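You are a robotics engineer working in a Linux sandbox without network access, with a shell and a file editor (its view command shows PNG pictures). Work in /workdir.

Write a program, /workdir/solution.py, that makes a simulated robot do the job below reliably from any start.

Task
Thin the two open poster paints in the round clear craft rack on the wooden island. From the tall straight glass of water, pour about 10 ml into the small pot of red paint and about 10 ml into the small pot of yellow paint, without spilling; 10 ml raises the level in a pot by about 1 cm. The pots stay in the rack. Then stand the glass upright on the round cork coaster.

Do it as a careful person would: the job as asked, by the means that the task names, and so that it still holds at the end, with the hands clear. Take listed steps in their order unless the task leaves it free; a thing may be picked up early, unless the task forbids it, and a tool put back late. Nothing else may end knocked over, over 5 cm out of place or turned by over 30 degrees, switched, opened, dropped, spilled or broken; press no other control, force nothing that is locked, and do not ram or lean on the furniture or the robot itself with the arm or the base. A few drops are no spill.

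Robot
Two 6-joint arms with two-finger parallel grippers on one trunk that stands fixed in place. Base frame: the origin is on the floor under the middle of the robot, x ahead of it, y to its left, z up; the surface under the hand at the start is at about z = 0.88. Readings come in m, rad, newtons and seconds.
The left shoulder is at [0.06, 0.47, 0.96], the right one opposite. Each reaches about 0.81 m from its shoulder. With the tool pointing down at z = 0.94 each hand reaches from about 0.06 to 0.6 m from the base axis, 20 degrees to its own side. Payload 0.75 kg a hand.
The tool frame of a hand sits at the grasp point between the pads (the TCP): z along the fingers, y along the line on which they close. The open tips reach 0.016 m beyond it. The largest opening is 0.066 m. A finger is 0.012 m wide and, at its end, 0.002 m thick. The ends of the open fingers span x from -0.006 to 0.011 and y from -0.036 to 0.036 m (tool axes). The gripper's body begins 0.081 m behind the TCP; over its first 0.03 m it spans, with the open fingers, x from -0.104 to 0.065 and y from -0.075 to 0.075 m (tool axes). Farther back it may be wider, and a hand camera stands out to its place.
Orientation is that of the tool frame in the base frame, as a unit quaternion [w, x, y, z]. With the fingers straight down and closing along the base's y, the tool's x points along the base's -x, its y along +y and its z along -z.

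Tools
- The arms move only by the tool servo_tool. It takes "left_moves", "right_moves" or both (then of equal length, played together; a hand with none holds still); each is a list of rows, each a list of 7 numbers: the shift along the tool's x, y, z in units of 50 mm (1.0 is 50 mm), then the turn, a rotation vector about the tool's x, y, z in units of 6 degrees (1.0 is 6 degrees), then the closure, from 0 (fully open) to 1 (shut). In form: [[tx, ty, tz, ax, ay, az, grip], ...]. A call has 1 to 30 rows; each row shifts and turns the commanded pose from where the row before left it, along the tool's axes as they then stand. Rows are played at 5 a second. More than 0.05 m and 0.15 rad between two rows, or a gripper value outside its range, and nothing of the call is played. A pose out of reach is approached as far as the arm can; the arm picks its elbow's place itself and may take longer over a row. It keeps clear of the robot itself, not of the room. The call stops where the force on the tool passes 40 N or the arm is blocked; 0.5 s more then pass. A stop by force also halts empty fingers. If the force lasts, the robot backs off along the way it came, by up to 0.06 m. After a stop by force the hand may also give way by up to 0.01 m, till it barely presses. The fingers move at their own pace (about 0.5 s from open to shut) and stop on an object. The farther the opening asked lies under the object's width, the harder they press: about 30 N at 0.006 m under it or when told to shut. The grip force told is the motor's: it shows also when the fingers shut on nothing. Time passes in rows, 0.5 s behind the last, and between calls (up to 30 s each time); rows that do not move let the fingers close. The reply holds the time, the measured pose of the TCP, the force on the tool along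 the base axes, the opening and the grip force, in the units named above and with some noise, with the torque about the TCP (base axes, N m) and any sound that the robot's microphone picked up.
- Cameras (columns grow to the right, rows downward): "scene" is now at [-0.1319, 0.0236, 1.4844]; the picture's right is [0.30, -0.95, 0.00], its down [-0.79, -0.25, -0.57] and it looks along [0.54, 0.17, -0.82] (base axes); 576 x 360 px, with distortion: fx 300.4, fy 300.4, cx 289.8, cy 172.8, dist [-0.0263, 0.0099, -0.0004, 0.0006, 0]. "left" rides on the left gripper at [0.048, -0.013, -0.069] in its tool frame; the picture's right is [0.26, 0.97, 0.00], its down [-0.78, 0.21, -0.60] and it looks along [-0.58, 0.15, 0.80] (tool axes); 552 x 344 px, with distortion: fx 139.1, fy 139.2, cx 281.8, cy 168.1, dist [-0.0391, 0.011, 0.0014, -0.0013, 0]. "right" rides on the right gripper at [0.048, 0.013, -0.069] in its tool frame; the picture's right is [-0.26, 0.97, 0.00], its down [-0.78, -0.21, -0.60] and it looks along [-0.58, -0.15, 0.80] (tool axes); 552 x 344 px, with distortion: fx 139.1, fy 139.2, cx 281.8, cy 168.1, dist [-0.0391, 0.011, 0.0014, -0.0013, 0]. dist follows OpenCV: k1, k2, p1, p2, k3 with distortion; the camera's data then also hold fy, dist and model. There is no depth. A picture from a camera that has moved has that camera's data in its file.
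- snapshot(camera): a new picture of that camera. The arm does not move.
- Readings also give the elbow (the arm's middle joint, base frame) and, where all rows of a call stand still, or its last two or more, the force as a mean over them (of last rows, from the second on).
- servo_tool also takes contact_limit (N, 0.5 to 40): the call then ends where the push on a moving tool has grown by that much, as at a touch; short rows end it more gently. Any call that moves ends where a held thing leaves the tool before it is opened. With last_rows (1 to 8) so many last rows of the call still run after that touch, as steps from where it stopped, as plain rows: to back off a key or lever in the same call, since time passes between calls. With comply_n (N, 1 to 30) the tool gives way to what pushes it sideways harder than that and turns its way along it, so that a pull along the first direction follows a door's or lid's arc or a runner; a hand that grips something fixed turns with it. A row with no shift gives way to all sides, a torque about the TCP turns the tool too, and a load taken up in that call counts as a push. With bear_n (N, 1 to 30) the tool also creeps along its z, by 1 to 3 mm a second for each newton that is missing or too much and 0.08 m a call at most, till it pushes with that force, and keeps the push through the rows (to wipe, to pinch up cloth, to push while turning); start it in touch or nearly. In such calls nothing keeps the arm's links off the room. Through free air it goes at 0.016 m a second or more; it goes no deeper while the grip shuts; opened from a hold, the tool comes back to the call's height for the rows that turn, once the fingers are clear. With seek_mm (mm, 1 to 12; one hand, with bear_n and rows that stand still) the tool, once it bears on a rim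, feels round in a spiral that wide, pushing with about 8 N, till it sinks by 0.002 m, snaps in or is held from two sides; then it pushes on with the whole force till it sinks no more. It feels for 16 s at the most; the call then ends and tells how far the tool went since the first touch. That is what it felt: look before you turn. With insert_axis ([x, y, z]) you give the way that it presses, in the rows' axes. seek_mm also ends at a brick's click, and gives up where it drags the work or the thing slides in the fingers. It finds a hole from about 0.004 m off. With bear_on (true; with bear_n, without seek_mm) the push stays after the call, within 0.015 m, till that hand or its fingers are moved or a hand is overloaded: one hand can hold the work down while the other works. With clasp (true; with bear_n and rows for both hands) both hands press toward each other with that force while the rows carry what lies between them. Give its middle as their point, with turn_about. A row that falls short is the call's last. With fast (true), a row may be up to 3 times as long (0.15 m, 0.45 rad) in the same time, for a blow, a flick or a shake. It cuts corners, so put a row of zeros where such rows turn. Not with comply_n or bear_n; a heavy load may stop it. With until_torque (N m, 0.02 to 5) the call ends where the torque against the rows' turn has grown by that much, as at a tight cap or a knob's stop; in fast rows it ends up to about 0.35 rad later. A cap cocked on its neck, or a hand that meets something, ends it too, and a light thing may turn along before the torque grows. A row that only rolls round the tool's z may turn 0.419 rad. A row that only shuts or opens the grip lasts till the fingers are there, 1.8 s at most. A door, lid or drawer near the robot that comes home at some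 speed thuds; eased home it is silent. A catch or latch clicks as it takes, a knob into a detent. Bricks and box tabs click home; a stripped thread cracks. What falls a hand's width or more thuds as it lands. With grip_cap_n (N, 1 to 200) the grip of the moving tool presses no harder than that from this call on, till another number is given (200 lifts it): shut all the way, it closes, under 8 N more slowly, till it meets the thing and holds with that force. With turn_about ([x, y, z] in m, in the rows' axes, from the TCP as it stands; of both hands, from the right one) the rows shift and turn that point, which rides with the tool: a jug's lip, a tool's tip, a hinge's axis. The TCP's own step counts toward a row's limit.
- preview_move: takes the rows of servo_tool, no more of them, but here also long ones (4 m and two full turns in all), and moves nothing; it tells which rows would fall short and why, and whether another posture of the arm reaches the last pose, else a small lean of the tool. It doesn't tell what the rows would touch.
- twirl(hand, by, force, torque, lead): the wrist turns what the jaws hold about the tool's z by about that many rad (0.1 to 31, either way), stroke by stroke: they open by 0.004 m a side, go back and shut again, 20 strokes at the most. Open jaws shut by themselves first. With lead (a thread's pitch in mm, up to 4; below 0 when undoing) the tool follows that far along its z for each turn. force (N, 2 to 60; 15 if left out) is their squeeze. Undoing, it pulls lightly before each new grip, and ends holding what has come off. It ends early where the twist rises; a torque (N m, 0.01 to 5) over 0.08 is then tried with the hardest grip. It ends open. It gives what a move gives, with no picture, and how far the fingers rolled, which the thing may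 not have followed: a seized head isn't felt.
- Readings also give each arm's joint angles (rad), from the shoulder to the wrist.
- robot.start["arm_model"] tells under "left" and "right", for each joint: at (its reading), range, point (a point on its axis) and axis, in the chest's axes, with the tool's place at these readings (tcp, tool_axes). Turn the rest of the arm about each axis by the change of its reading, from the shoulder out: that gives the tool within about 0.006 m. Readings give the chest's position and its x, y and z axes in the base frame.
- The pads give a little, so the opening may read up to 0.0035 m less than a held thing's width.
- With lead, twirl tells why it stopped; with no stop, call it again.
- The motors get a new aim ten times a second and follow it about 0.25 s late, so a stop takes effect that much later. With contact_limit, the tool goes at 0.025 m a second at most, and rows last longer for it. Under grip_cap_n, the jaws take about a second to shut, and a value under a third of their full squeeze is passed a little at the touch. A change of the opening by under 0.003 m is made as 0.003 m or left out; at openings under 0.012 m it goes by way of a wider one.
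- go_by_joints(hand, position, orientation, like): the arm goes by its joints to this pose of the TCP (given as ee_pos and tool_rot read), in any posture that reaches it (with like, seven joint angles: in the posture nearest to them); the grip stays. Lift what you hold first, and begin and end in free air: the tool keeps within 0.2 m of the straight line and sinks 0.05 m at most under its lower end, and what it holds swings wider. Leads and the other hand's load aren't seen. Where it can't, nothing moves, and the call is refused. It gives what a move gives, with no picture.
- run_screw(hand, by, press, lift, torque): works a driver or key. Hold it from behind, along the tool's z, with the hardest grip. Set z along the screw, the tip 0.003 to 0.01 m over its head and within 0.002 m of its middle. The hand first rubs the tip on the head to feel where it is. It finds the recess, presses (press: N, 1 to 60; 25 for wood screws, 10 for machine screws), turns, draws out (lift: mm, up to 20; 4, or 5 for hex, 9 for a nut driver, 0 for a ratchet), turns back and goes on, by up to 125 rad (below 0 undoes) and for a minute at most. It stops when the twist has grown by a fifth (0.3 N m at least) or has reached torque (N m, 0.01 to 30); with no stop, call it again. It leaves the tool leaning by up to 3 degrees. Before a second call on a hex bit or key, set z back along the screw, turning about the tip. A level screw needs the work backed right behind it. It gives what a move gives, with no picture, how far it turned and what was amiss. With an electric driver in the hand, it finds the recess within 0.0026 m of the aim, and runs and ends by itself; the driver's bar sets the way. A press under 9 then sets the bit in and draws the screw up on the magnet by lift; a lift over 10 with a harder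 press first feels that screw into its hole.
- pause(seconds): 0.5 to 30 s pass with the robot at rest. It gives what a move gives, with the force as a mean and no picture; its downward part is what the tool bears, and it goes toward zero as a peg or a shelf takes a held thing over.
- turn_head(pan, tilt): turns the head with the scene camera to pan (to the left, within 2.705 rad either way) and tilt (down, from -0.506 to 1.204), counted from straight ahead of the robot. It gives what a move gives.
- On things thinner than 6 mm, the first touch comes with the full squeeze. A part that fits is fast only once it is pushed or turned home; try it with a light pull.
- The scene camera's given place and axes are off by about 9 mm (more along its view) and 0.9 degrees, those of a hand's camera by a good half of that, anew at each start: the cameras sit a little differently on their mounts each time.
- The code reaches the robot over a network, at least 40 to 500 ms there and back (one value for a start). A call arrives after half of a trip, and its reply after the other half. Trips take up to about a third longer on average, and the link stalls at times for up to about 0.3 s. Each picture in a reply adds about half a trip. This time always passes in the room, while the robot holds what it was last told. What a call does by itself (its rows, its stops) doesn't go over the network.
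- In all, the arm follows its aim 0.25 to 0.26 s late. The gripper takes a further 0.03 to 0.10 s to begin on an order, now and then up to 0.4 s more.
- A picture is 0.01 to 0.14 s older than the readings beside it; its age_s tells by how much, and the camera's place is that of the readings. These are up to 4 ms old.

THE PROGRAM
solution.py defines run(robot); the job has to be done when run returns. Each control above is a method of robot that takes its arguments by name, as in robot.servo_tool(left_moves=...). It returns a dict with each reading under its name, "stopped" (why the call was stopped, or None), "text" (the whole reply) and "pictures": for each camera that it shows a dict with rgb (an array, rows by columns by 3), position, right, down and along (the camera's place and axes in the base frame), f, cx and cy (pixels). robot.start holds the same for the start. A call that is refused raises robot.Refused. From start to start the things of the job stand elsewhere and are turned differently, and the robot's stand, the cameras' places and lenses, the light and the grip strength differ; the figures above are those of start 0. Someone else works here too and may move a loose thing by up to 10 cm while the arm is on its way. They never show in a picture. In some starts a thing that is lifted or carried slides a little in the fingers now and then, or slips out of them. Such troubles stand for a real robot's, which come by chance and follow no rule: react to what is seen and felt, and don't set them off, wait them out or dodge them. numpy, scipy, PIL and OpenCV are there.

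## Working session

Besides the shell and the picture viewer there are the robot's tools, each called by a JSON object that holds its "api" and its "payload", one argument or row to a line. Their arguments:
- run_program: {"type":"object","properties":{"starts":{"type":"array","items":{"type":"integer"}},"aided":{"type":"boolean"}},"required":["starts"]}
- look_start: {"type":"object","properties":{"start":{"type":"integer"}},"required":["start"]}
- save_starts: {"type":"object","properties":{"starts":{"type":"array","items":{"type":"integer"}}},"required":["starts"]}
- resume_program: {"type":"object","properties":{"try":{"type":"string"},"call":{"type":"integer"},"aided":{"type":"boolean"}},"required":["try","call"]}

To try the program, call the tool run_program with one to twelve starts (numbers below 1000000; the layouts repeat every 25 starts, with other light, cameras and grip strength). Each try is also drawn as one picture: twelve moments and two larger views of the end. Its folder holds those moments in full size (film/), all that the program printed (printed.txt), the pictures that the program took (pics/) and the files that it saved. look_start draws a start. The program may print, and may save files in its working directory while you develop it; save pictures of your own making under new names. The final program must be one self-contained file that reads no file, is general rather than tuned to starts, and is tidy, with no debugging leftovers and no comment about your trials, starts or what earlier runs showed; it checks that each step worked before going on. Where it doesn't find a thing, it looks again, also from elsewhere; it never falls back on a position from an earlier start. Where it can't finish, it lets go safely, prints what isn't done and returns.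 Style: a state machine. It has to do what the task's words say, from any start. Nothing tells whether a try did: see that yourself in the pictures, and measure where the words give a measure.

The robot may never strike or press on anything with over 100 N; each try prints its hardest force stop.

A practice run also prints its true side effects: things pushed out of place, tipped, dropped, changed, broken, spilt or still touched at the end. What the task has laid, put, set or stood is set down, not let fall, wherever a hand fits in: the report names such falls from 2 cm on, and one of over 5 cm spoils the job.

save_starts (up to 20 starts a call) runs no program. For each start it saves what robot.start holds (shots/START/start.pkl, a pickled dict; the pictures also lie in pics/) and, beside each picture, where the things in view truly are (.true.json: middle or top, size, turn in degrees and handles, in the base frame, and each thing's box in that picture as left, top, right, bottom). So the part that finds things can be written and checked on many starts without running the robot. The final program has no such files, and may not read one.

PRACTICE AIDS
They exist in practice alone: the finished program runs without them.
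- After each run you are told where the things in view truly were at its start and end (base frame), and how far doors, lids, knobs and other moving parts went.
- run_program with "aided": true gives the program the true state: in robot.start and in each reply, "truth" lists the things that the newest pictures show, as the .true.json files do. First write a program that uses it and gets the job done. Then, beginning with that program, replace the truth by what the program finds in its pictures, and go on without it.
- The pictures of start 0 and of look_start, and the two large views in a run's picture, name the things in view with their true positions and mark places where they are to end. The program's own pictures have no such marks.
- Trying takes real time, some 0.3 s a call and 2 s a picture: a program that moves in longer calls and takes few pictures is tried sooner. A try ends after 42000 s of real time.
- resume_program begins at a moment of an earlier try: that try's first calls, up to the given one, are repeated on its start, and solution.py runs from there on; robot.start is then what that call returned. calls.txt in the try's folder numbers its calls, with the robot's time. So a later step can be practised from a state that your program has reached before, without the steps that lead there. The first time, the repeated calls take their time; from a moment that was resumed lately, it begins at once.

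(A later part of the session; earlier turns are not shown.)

View /workdir/dev/s.png

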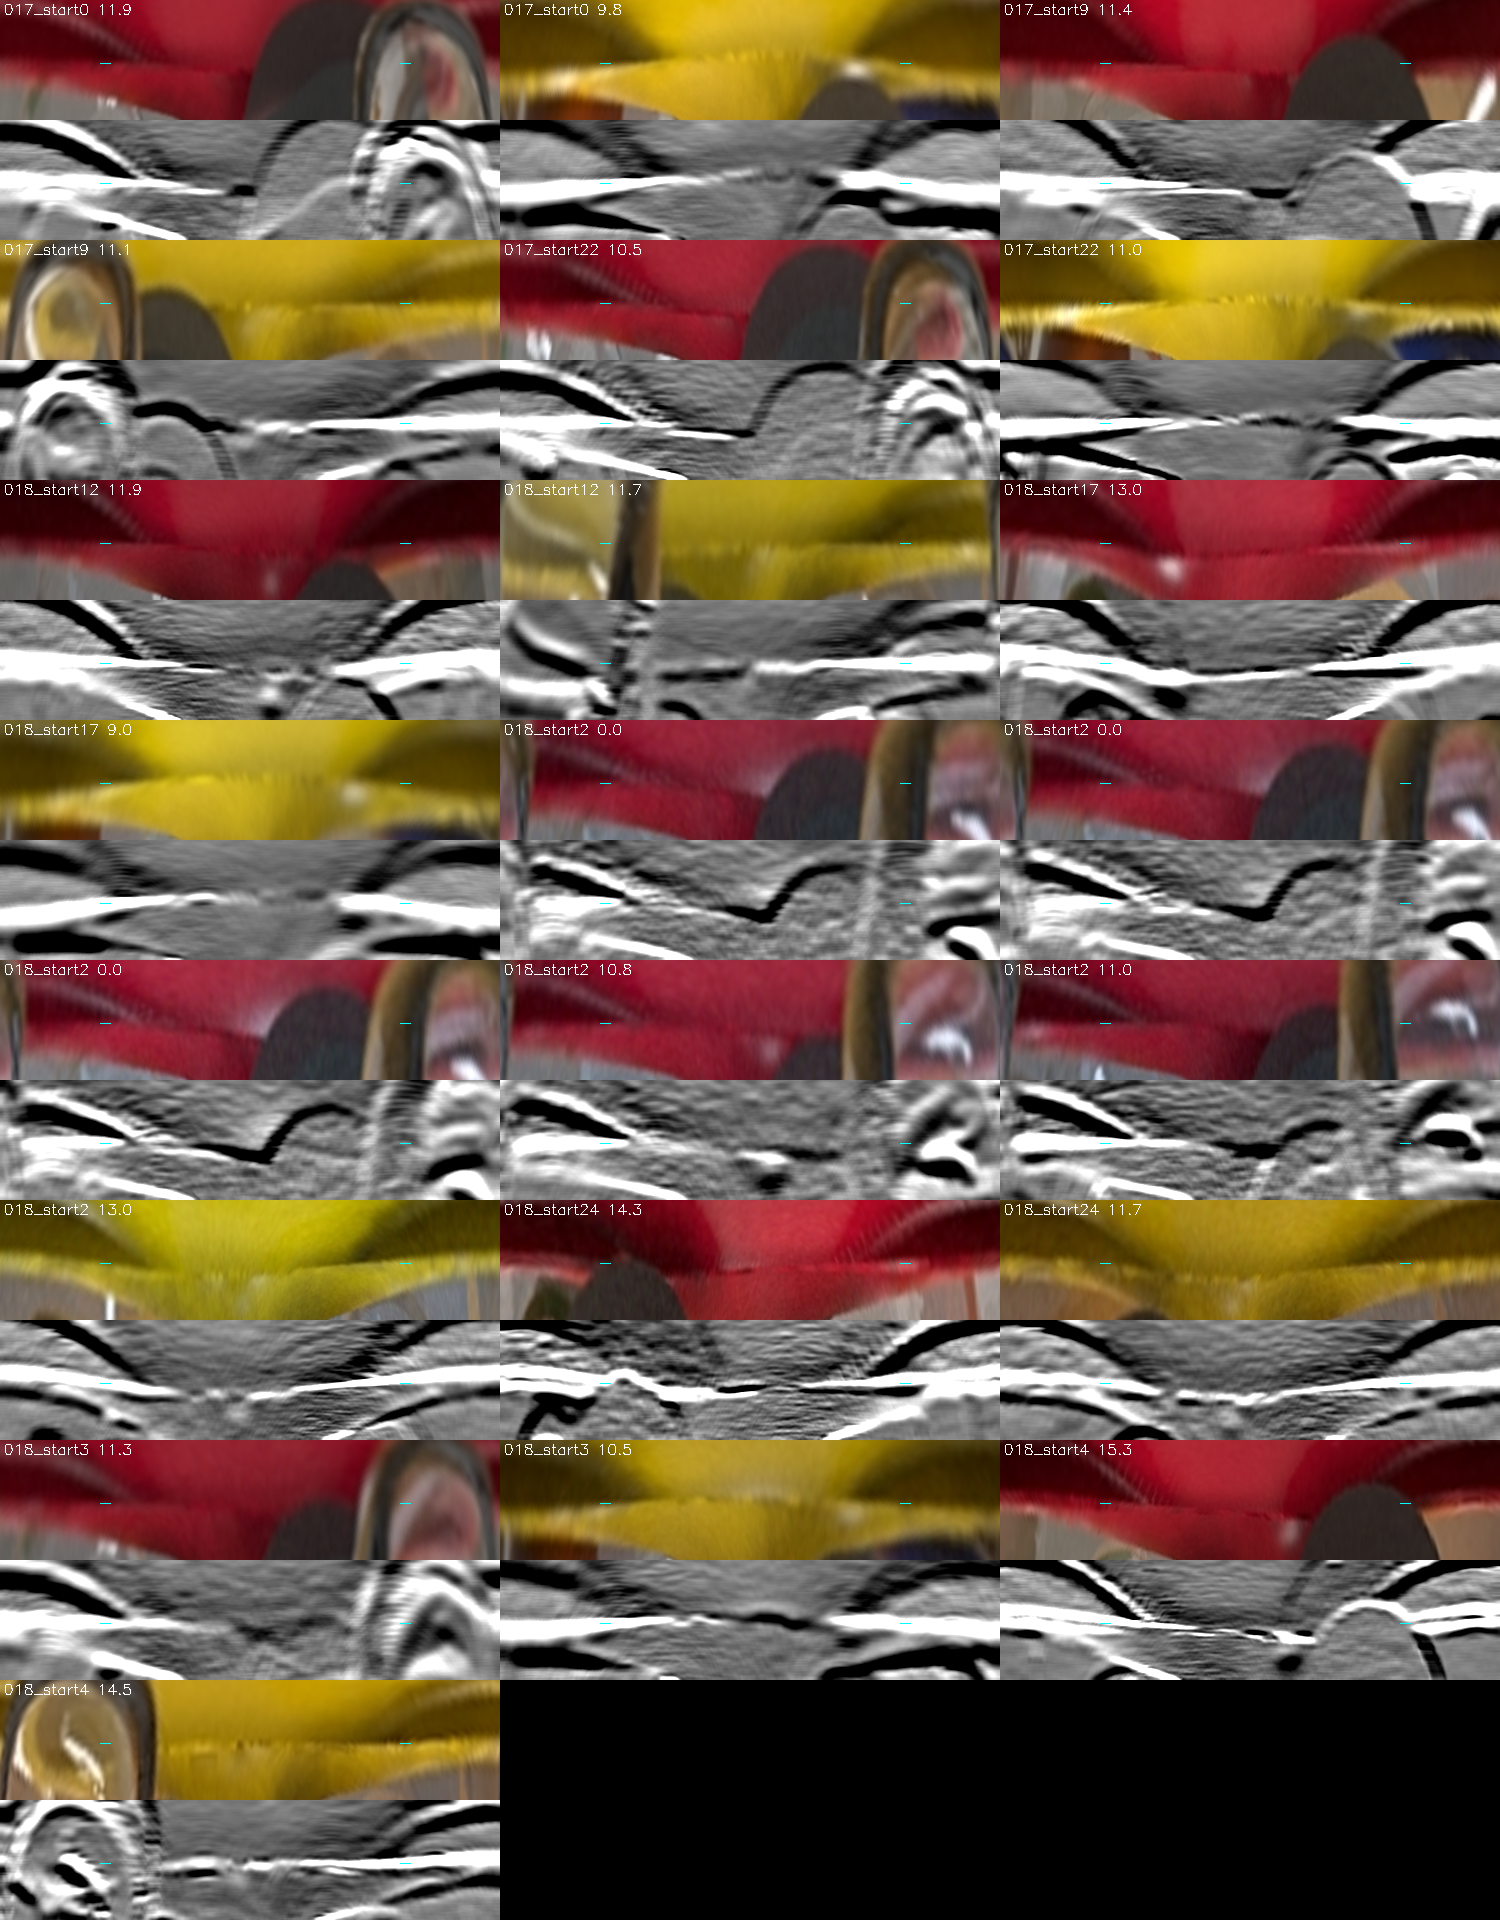

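```bash
cd /workdir; ls dev dev/src; wc -l dev/src/*; cat dev/src/10_base.py dev/src/20_kin.py
```

```text
dev:
an14.py
an14b.py
band.py
band2.py
build.py
contact.py
crop.py
ctest.py
ctest2.py
e1.py
e10.py
e11.py
e12.py
e2.py
e3.py
e4.py
e5.py
e6.py
e7.py
e8.py
e9.py
ev.py
explore.py
fing.py
fing2.py
force.py
force2.py
fov.py
fr14.pkl
fr14b.pkl
gdbg.py
gfalse.py
gfit.py
gl1.py
gtest.py
gtune.py
hook.py
hs.py
layouts.py
ld.py
lib.py
lib0.py
lib1.py
m0.png
m1.png
m2.png
mont.py
nframes.py
ov.py
plantest.py
potfit.pkl
potfit.py
pour_dry.txt
ptest.py
rackov.py
rackov2.py
rimfit.py
s.png
s1.png
scan.py
scenetest.py
sheet.py
show.py
src
stest.py
sub.py
t1.py
top.py
tq.py
vis0.py
vis1.py
why.py
z.png
zoom.py

dev/src:
10_base.py
20_kin.py
30_vision.py
32_close.py
40_plan.py
50_arm.py
60_job.py
  104 dev/src/10_base.py
   70 dev/src/20_kin.py
  192 dev/src/30_vision.py
  247 dev/src/32_close.py
  253 dev/src/40_plan.py
  128 dev/src/50_arm.py
  444 dev/src/60_job.py
 1438 total
"""Thins the red and the yellow poster paint from the glass of water, then stands the glass on its coaster.

The glass is held just under its rim with the hand's camera above it. That camera then sees
the rim, the pot's mouth and the level in the pot in one picture, and the pour is steered by it.
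Lengths are in metres and angles in radians unless a name or a comment says otherwise.
"""
from collections import namedtuple

import cv2
import numpy as np
from scipy.ndimage import map_coordinates
from scipy.optimize import least_squares
from scipy.spatial.transform import Rotation

DEG = np.pi / 180
UP = np.array([0.0, 0.0, 1.0])

# Sizes of the things of the job.
TABLE = 0.88
GLASS_RADIUS, GLASS_HEIGHT, RIM_RADIUS = 0.031, 0.15, 0.030
WATER_RADIUS, WATER_FOOT = 0.027, 0.145
COASTER_RADIUS, COASTER_TOP = 0.05, TABLE + 0.006
POT_RADIUS, POT_SHOULDER, POT_NECK, POT_MOUTH, POT_BORE = 0.0205, 0.0043, 0.0138, 0.0153, 0.018
POT_TOP = TABLE + 0.064
LID_TOP, LOOSE_LID_TOP, TALL_THINGS_TOP = TABLE + 0.077, TABLE + 0.014, TABLE + 0.32
TRUNK_FRONT, TRUNK_TOP = 0.15, TABLE + 0.015

# The rack, in its own axes with the origin on its pivot: a low front with the pots, a tall back.
RACK_RADIUS, RACK_FRONT_TOP, RACK_DIVIDER = 0.138, TABLE + 0.06, -0.038
RACK_WALL_TOP, RACK_CONTENTS_TOP = TABLE + 0.125, TABLE + 0.2
RACK_YELLOW = np.array([-0.077, -0.080, 0.0])
RACK_LIDS = np.array([[-0.101, -0.037, 0.0], [-0.108, 0.010, 0.0], [-0.060, -0.020, 0.0]])


class Trouble(Exception):
    """A step did not work."""


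# ---------------------------------------------------------------- geometry

def norm(v):
    return np.linalg.norm(v, axis=-1)


def unit(v):
    v = np.asarray(v, float)
    return v / np.maximum(norm(v), 1e-12)[..., None]


def across(v, axis):
    """The part of v at right angles to a unit axis."""
    return v - (v * axis).sum(-1, keepdims=True) * axis


def angle_between(a, b):
    return np.arccos(np.clip((a * b).sum(-1), -1, 1))


def turn(vector):
    return Rotation.from_rotvec(vector).as_matrix()


def turn_vector(matrix):
    return Rotation.from_matrix(matrix).as_rotvec()


def turn_onto(a, b):
    """The smallest turn that takes unit vector a to unit vector b."""
    return turn(unit(np.cross(a, b)) * angle_between(a, b))


def about(axis, angle):
    """Turns about a coordinate axis (0, 1 or 2), for any array of angles."""
    angle = np.asarray(angle, float)
    i, j = (axis + 1) % 3, (axis + 2) % 3
    m = np.zeros(angle.shape + (3, 3))
    m[..., axis, axis] = 1
    m[..., i, i] = m[..., j, j] = np.cos(angle)
    m[..., j, i] = np.sin(angle)
    m[..., i, j] = -np.sin(angle)
    return m


def heading(angle):
    return about(2, angle)[..., 0]


def at_height(point, z):
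    return np.array([point[0], point[1], z])


def grid(*axes):
    """All combinations of the values on the axes, one a row."""
    return np.stack(np.meshgrid(*axes, indexing="ij"), -1).reshape(-1, len(axes))


def circle(centre, axis, radius, count):
    """Points on a circle, and the tangents there."""
    e1 = unit(np.cross(axis, [0.1, 1.0, 0.2]))
    e2 = np.cross(axis, e1)
    t = np.linspace(0, 2 * np.pi, count, endpoint=False)[:, None]
    return centre + radius * (np.cos(t) * e1 + np.sin(t) * e2), np.cos(t) * e2 - np.sin(t) * e1


# ---------------------------------------------------------------- kinematics

SIDE = {"right": 1.0, "left": -1.0}
JOINT_LOW = np.array([-3.05, -1.81, 0.035, -3.05, -1.83, -3.05])
JOINT_HIGH = np.array([3.05, 1.22, 3.10, 3.05, 2.19, 3.05])
UPPER_ARM, ELBOW_BEND, FOREARM, HAND = 0.3058, 0.1958, 0.3, 0.1997
SPARE_REACH = 0.038  # A straighter elbow makes the joints' friction read as a large force.
MOST_OUTREACH = 0.685
PARKED = np.array([0.0, -0.2, 1.15, 0.0, 1.9, 0.0])


def shoulder(hand):
    return np.array([0.06, -0.47 * SIDE[hand], 0.96])


def forward(hand, q):
    """Place and axes of the tool, and places of the wrist and the elbow, for joint angles q."""
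    side = SIDE[hand]
    q1, q2, q3, q4, q5, q6 = np.moveaxis(np.asarray(q, float), -1, 0)
    base = about(2, side * q1)
    elbow = shoulder(hand) + UPPER_ARM * (base @ about(1, q2 + ELBOW_BEND))[..., 2]
    forearm = base @ about(1, q2 + q3)
    wrist = elbow + FOREARM * forearm[..., 2]
    axes = forearm @ about(2, side * q4) @ about(1, q5) @ about(2, side * q6)
    return wrist + HAND * axes[..., 2], axes, wrist, elbow


def inverse(hand, place, axes, flip):
    """Joint angles for a tool pose with the wrist bent to the side `flip`, and the reach left over."""
    side = SIDE[hand]
    v = place - HAND * axes[..., 2] - shoulder(hand)
    reach = norm(v)
    bend = np.arccos(np.clip((reach ** 2 - UPPER_ARM ** 2 - FOREARM ** 2) / (2 * UPPER_ARM * FOREARM), -1, 1))
    swing = np.arctan2(v[..., 1], v[..., 0])
    lead = np.arctan2(FOREARM * np.sin(bend), UPPER_ARM + FOREARM * np.cos(bend))
    q2 = np.arctan2(norm(v[..., :2]), v[..., 2]) - lead - ELBOW_BEND
    q3 = bend + ELBOW_BEND
    m = np.swapaxes(about(2, swing) @ about(1, q2 + q3), -1, -2) @ axes
    q4 = np.arctan2(flip * m[..., 1, 2], flip * m[..., 0, 2])
    q5 = flip * np.arccos(np.clip(m[..., 2, 2], -1, 1))
    q6 = np.arctan2(flip * m[..., 2, 1], -flip * m[..., 2, 0])
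    return np.stack([side * swing, q2, q3, side * q4, q5, side * q6], -1), UPPER_ARM + FOREARM - reach


def outreach(q):
    """How far out from the shoulder the elbow and the tool are, which is what loads the shoulder."""
    q2, q3, q4, q5 = np.moveaxis(q, -1, 0)[1:5]
    elbow = UPPER_ARM * np.sin(q2 + ELBOW_BEND)
    hand = np.sin(q2 + q3) * np.cos(q5) + np.cos(q2 + q3) * np.sin(q5) * np.cos(q4)
    return elbow, elbow + FOREARM * np.sin(q2 + q3) + HAND * hand


def handy(q, spare):
    """Whether a posture leaves room for corrections: off the joint stops, the wrist bent, the elbow not straight."""
    inside = ((q > JOINT_LOW + 0.15) & (q < JOINT_HIGH - 0.15)).all(-1)
    return inside & (np.abs(q[..., 4]) > 0.28) & (spare > SPARE_REACH) & (outreach(q)[1] < MOST_OUTREACH)


def drawn_in(hand, place, axes):
    """A tool place, moved level towards the shoulder as far as it takes to keep the elbow bent."""
    v = place - HAND * axes[..., 2] - shoulder(hand)
    allowed = np.sqrt(np.maximum((UPPER_ARM + FOREARM - SPARE_REACH - 0.001) ** 2 - v[..., 2] ** 2, 0))
    return place - unit(across(v, UP)) * np.maximum(norm(v[..., :2]) - allowed, 0)[..., None]


def side_grip_axes(azimuth, pitch):
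    """Tool axes with the fingers towards an azimuth, pitched down, and the camera above them."""
    return about(2, azimuth) @ about(1, np.pi / 2 + pitch) @ about(2, np.pi)
```

```bash
cd /workdir; cat dev/src/32_close.py
```

```text
# ---------------------------------------------------------------- measuring with a hand's camera

def camera_place(hand):
    """About where a hand's camera sits in the tool's frame."""
    return np.array([0.048, 0.013 * SIDE[hand], -0.069])


def finger_edges():
    """Points on those edges of the open fingers that the camera sees, and their tangents, in the tool's frame."""
    root, tip, tip_top, tip_out, back = np.array([[-22.65, 38.8, -45], [-0.95, 33, 16.75], [8.65, 33, 16.75],
                                                  [8.65, 35.85, 16.75], [16.3, 50.75, -20]]) * 1e-3
    points, tangents = [], []
    for side in (1, -1):
        for a, b, shares in ((root, tip, np.linspace(0, 0.96, 24)), (tip, tip_top, np.linspace(0.3, 0.7, 6)),
                             (tip_out, back, np.linspace(0.1, 1, 12))):
            points.append((a + shares[:, None] * (b - a)) * [1, side, 1])
            tangents.append(np.tile(side * unit(b - a) * [1, side, 1], (len(shares), 1)))
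    return np.vstack(points), np.vstack(tangents)


def fit_mount(view):
    """Corrects a view that is given in the tool's frame until the open fingers lie where the picture shows them."""
    bright = smooth(view.rgb.max(2), 0.7)
    light = np.log(bright + 20)
    points, tangents = finger_edges()
    shifts = grid(*[np.arange(-0.0144, 0.0145, 0.0012)] * 3)
    uv, n = view.normals(points[::2] - shifts[:, None], tangents[::2])
    contrast = np.clip(sample(light, uv + 2.5 * n) - sample(light, uv - 2.5 * n), -0.6, 0.6).mean(1)
    error = np.r_[shifts[contrast.argmax()] * 1e3, 0, 0, 0]

    def corrected(e):
        return view.moved(e[:3] * 1e-3, e[3:] * 1e-2)

    for width in (5, 3, 2):
        uv, n = corrected(error).normals(points, tangents)
        seen, strength = edges_along(bright, uv, n, width)
        error = least_squares(lambda e: np.r_[((corrected(e).project(points) - seen) * n).sum(1) * (strength > 12) / 0.3,
                                              e[:3] / 5, e[3:] / 0.6], error, loss="soft_l1").x
    return corrected(error)


def finger_mask(view):
    """The pixels that the fingers cover, for a view given in the tool's frame."""
    mask = np.zeros(view.rgb.shape[:2], np.uint8)
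    outline = np.array([[-40, 43, -60], [-23, 35, -45], [-1, 29.5, 17], [9, 29.5, 17], [10, 36, 17], [26, 58, -45]])
    for side in (1, -1):
        uv = view.project(outline * [1e-3, side * 1e-3, 1e-3])
        corners = [[side * 2000, uv[-1, 1]], [side * 2000, 2000], [uv[0, 0], 2000]]
        cv2.fillPoly(mask, [np.vstack([uv, corners]).astype(np.int32)], 1)
    return mask.astype(np.float32)


def edges_along(image, uv, normals, width, either_way=False):
    """Where the picture rises (or changes) most steeply along each normal, within a width in pixels, and by how much."""
    offsets = np.linspace(-width, width, 21)
    places, step = uv[:, None] + offsets[:, None] * normals[:, None], 0.75 * normals[:, None]
    rise = sample(image, places + step) - sample(image, places - step)
    offset, strength = peaks(np.abs(rise) if either_way else rise, offsets)
    return uv + offset[:, None] * normals, strength


class Edges:
    """Which way the edges and lines of a picture run, whether they are light or dark."""

    def __init__(self, view):
        gy, gx = np.gradient(np.log(smooth(view.rgb, 0.7) + 25), axis=(0, 1))
        energy = (gx * gx + gy * gy).mean(2) + 0.025 ** 2
        self.view, self.blurred = view, {}
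        self.field = np.dstack([(gx * gx - gy * gy).mean(2) / energy, (2 * gx * gy).mean(2) / energy])

    def agreement(self, points, tangents, blur):
        """From -1 to 1: how well the picture's edges run along curves, at each of their points."""
        if blur not in self.blurred:
            self.blurred[blur] = smooth(self.field, blur)
        uv, n = self.view.normals(points, tangents)
        a, b = np.moveaxis(sample(self.blurred[blur], uv), -1, 0)
        return a * (n[..., 0] ** 2 - n[..., 1] ** 2) + 2 * b * n[..., 0] * n[..., 1]


def glass_outline(eye, rims, axes, count):
    """Points and tangents of glasses seen from `eye`: 2 * count on the rim, count on the sides, count on the water's foot."""
    rims, axes = rims[:, None], axes[:, None]
    towards = across(eye - rims, axes)
    e1, e2 = unit(towards), np.cross(axes, unit(towards))
    t = np.linspace(0, 2 * np.pi, 2 * count, endpoint=False)[:, None]
    rim, along = rims + RIM_RADIUS * (np.cos(t) * e1 + np.sin(t) * e2), np.cos(t) * e2 - np.sin(t) * e1
    rim += 0.0008 * np.tile([1, -1], count)[:, None] * unit(np.cross(along, rim - eye))
    graze = np.minimum(RIM_RADIUS / norm(towards), 0.99)[..., None]
    outward = graze * e1 + np.repeat([1, -1], count // 2)[:, None] * np.sqrt(1 - graze ** 2) * e2
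    sides = rims + RIM_RADIUS * outward - np.tile(0.008 + 0.125 * np.linspace(0, 1, count // 2) ** 1.5, 2)[:, None] * axes
    t = np.linspace(-1.3, 1.3, count)[:, None]
    foot = rims - WATER_FOOT * axes + WATER_RADIUS * (np.cos(t) * e1 + np.sin(t) * e2)
    return (np.concatenate([rim, sides, foot], 1),
            np.concatenate([along, np.broadcast_to(axes, sides.shape), np.cos(t) * e2 - np.sin(t) * e1], 1))


def fit_glass(view, pose, reach, steps, spread, foot_share):
    """The middle of the glass's rim, its axis, and how well the picture agrees with that outline.

    `pose` turns rows of numbers into rims and axes. The numbers are searched within `reach`
    in `steps` and then refined; `spread` tells how far from zero each is expected to lie.
    """
    edges, rng = Edges(view), np.random.default_rng(0)

    def agreement(rims, axes, blur, count):
        """A rim seen edge-on is a mere line, and to a camera that looks into the glass its sides do not show."""
        agree, sight = edges.agreement(*glass_outline(view.place, rims, axes, count), blur), view.place - rims
        rim = agree[:, :2 * count].mean(1) * np.clip((unit(sight) * axes).sum(1) / 0.14, 0, 1)
        share = 0.35 * np.clip(2 * norm(across(sight, axes)) / GLASS_RADIUS - 2.2, 0, 1)
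        sides, foot = agree[:, 2 * count:3 * count].mean(1), agree[:, 3 * count:].mean(1)
        return (1 - foot_share) * ((1 - share) * rim + share * sides) + foot_share * foot

    def best(trials, blur, count, keep):
        parts = np.array_split(trials, len(trials) // 3000 + 1)
        scores = np.concatenate([agreement(*pose(part), blur, count) for part in parts])
        return trials[np.argsort(0.01 * ((trials / spread) ** 2).sum(1) - scores)[:keep]]

    trials = best(grid(*[np.arange(-(r // s), r // s + 1) * s for r, s in zip(reach, steps)]), 2.5, 14, 40)
    for k, (blur, keep) in enumerate(((2.0, 30), (1.5, 20), (1.2, 15), (1.2, 10), (1.2, 10), (1.2, 10))):
        trials = np.repeat(trials, 400 // len(trials), 0)
        trials = best(trials + 0.5 * 0.7 ** k * np.array(steps) * rng.normal(size=trials.shape), blur, 32, keep)
    rims, axes = pose(np.median(trials, 0)[None])
    return rims[0], axes[0], agreement(rims, axes, 1.2, 32)[0]


def fit_standing_glass(view, rim, axis, reach, lean=6.5 * DEG):
    ahead = unit(across(rim - view.place, UP))
    frame, step = np.array([ahead, np.cross(UP, ahead), UP]), 0.025 * norm(rim - view.place)
    within = (reach, reach, min(reach, 0.02), lean, lean)
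    return fit_glass(view, lambda x: (rim + x[:, :3] @ frame, unit(axis + x[:, 3:] @ frame[:2])),
                     within, (1.6 * step, step, step, 3 * DEG, 3 * DEG), within, foot_share=0.2)


def fit_held_glass(view, rim, axis):
    """For a view in the tool's frame. Between the pads the glass can slide two ways and swing about their line."""
    def pose(x):
        axes = unit(about(1, x[:, 2]) @ axis + np.outer(x[:, 3], [0, 1, 0]))
        shifts = np.column_stack([np.zeros(len(x)), x[:, 4], x[:, 1]])
        return across(rim, axis) + (rim @ axis + x[:, :1]) * axes + shifts, axes

    return fit_glass(view, pose, (0.024, 0.012, 48 * DEG, 0, 0), (0.0015, 0.002, 2 * DEG, 1.5 * DEG, 0.001),
                     (0.015, 0.005, 30 * DEG, 2 * DEG, 0.0015), foot_share=0.0)


def glass_mask(view, rim, axis):
    """The pixels that a glass covers."""
    ends = np.vstack([circle(rim - depth * axis, axis, GLASS_RADIUS + 0.001, 24)[0] for depth in (0, GLASS_HEIGHT)])
    mask = np.zeros(view.rgb.shape[:2], np.uint8)
    cv2.fillConvexPoly(mask, cv2.convexHull(np.round(view.project(ends)).astype(np.int32)), 1)
    return mask.astype(np.float32)


def find_coaster_below(view, centre, reach):
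    """The middle of the coaster from close by, where the cork's speckles stand out against the wood's streaks, and a score."""
    gy, gx = np.gradient(smooth(np.log(view.rgb.sum(2) + 40.0), 0.6))
    xx, xy, yy = (smooth(product, 1.4) for product in (gx * gx, gx * gy, gy * gy))
    speckle = 0.5 * np.log(np.maximum(xx + yy - np.hypot(xx - yy, 2 * xy), 1e-8))
    brown = (np.abs(paleness(view, centre) - 0.3) < 0.55).astype(np.float32)
    edges, (edge, tangents) = Edges(view), circle(np.zeros(3), UP, COASTER_RADIUS, 36)

    def score(spots):
        middle, inner, on, outer = (spots[:, None] + share * edge for share in (0.65, 0.88, 1.0, 1.2))
        step = np.minimum(view.read(speckle, middle), view.read(speckle, inner)) - view.read(speckle, outer)
        fits = view.read(brown, inner) * (np.tanh(step / 0.7) + 0.5 * edges.agreement(on, tangents, 1.2))
        seen = view.shows(inner) & view.shows(outer)
        return (fits * seen).sum(1) / (seen.sum(1) + 12)

    return best_spot(score, centre, reach, 0.005)


def pot_outline(eye, mouth, axis):
    """A pot as seen from `eye`: 46 points on its outline, 26 on the far and 10 on the near edge of its mouth, tangents, weights."""
    height = (eye - mouth) @ axis
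    towards = across(eye - mouth, axis)
    distance = norm(towards)

    def radial(angles):
        return np.outer(np.cos(angles), towards / distance) + np.outer(np.sin(angles), np.cross(axis, towards) / distance)

    angles = np.linspace(0.9, 2 * np.pi - 0.9, 36)
    bulge, slope = POT_RADIUS - POT_NECK, np.full(len(angles), 0.5)
    for _ in range(6):
        radius, drop = POT_NECK + bulge * np.cos(slope), POT_SHOULDER * (1 - np.sin(slope))
        slope = np.arctan2(POT_SHOULDER * np.maximum(radius - distance * np.cos(angles), 0), bulge * (height + drop))
    shoulder_points = radius[:, None] * radial(angles) - np.outer(drop, axis)
    shoulder_normals = unit(POT_SHOULDER * np.cos(slope)[:, None] * radial(angles) + np.outer(bulge * np.sin(slope), axis))
    sides = radial(np.repeat([1, -1], 5) * np.arccos(min(POT_RADIUS / distance, 1)))
    side_points = POT_RADIUS * sides - np.outer(np.tile(np.linspace(POT_SHOULDER, 0.03, 5), 2), axis)
    edge = radial(np.linspace(1.0, 2 * np.pi + 1.0, 36, endpoint=False))
    points = mouth + np.vstack([shoulder_points, side_points, POT_MOUTH * edge])
    tangents = np.vstack([np.cross(np.vstack([shoulder_normals, sides]), points[:46] - eye), np.cross(edge, axis)])
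    return points, unit(tangents), np.r_[slope > 0.02, np.ones(46)]


def fit_pot(view, colour, mouth, up, reach=0.0):
    """Middle of a pot's mouth, the pot's axis, and the share of its outline that was seen."""
    paint = smooth(paintness(view.rgb, colour), 0.6)
    light = np.log(smooth(view.rgb[..., 0], 0.6) + 15)
    outer, near = slice(0, 46), slice(72, None)

    def outline(middle, axis):
        points, tangents, weight = pot_outline(view.place, middle, axis)
        uv, n = view.normals(points, tangents)
        return points, uv, n * np.sign(((uv - view.project(middle)) * n).sum(1, keepdims=True)), weight

    for half in (reach, reach / 5) if reach else ():
        points, _, n, weight = outline(mouth, up)
        shifts = grid(*[np.linspace(-half, half, 23)] * 2, np.linspace(-1, 1, 9) * min(half, 0.014))
        trials = points[outer] + shifts[:, None]
        uv = view.project(trials)
        contrast = (sample(paint, uv - 2.5 * n[outer]) - sample(paint, uv + 2.5 * n[outer])) * view.shows(trials)
        mouth = mouth + shifts[(contrast @ weight[outer]).argmax()]

    def pose(x):
        return mouth + x[:3] * 1e-3, unit(up + np.r_[x[3:] * 1e-2, 0])

    def misses(x):
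        return ((view.project(pot_outline(view.place, *pose(x))[0]) - seen) * n).sum(1)

    x = np.zeros(5)
    for width in (4, 2.5, 2):
        points, uv, n, weight = outline(*pose(x))
        seen, strength = edges_along(light, uv, n, width)
        seen[outer], strength[outer] = edges_along(-paint, uv[outer], n[outer], width)
        seen[near], strength[near] = edges_along(3 * light, uv[near], n[near], width + 1, either_way=True)
        weight = weight * (strength > 0.11) * view.shows(points, width)
        x = least_squares(lambda x: np.r_[misses(x) * weight / 0.4, x[2] / 6, x[3:] / 3], x, loss="soft_l1").x
    return (*pose(x), (weight * (np.abs(misses(x)) < 1)).mean())


def liquid_depth(view, mouth, up):
    """How far under the mouth the liquid meets the pot's far wall, which is darker than both. None if no wall shows."""
    sight = mouth - view.place
    ahead, angles = unit(across(sight, up)), np.linspace(-0.5, 0.5, 21)[:, None]
    overhung = (POT_BORE - POT_MOUTH) * -(sight @ up) / (sight @ ahead + POT_MOUTH)
    depths = np.arange(overhung - 0.0005, 0.02, 0.00025)
    wall = mouth + POT_BORE * (np.cos(angles) * ahead + np.sin(angles) * np.cross(up, ahead))
    wall = wall[:, None] - depths[:, None] * up
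    light = view.read(smooth(np.log(view.rgb + 20.0).mean(2), 0.5), wall[view.shows(wall[:, len(depths) // 3])])
    if len(light) < 7:
        return None
    risen = light - np.minimum.accumulate(light, 1) > 0.18
    near = np.abs(depths - depths[risen.argmax(1), None] - 0.0003) < 0.001
    edges = peaks(np.gradient(light, axis=1) * near, depths)[0][risen.any(1)]
    return np.median(edges) if len(edges) > len(light) / 2 else None
```

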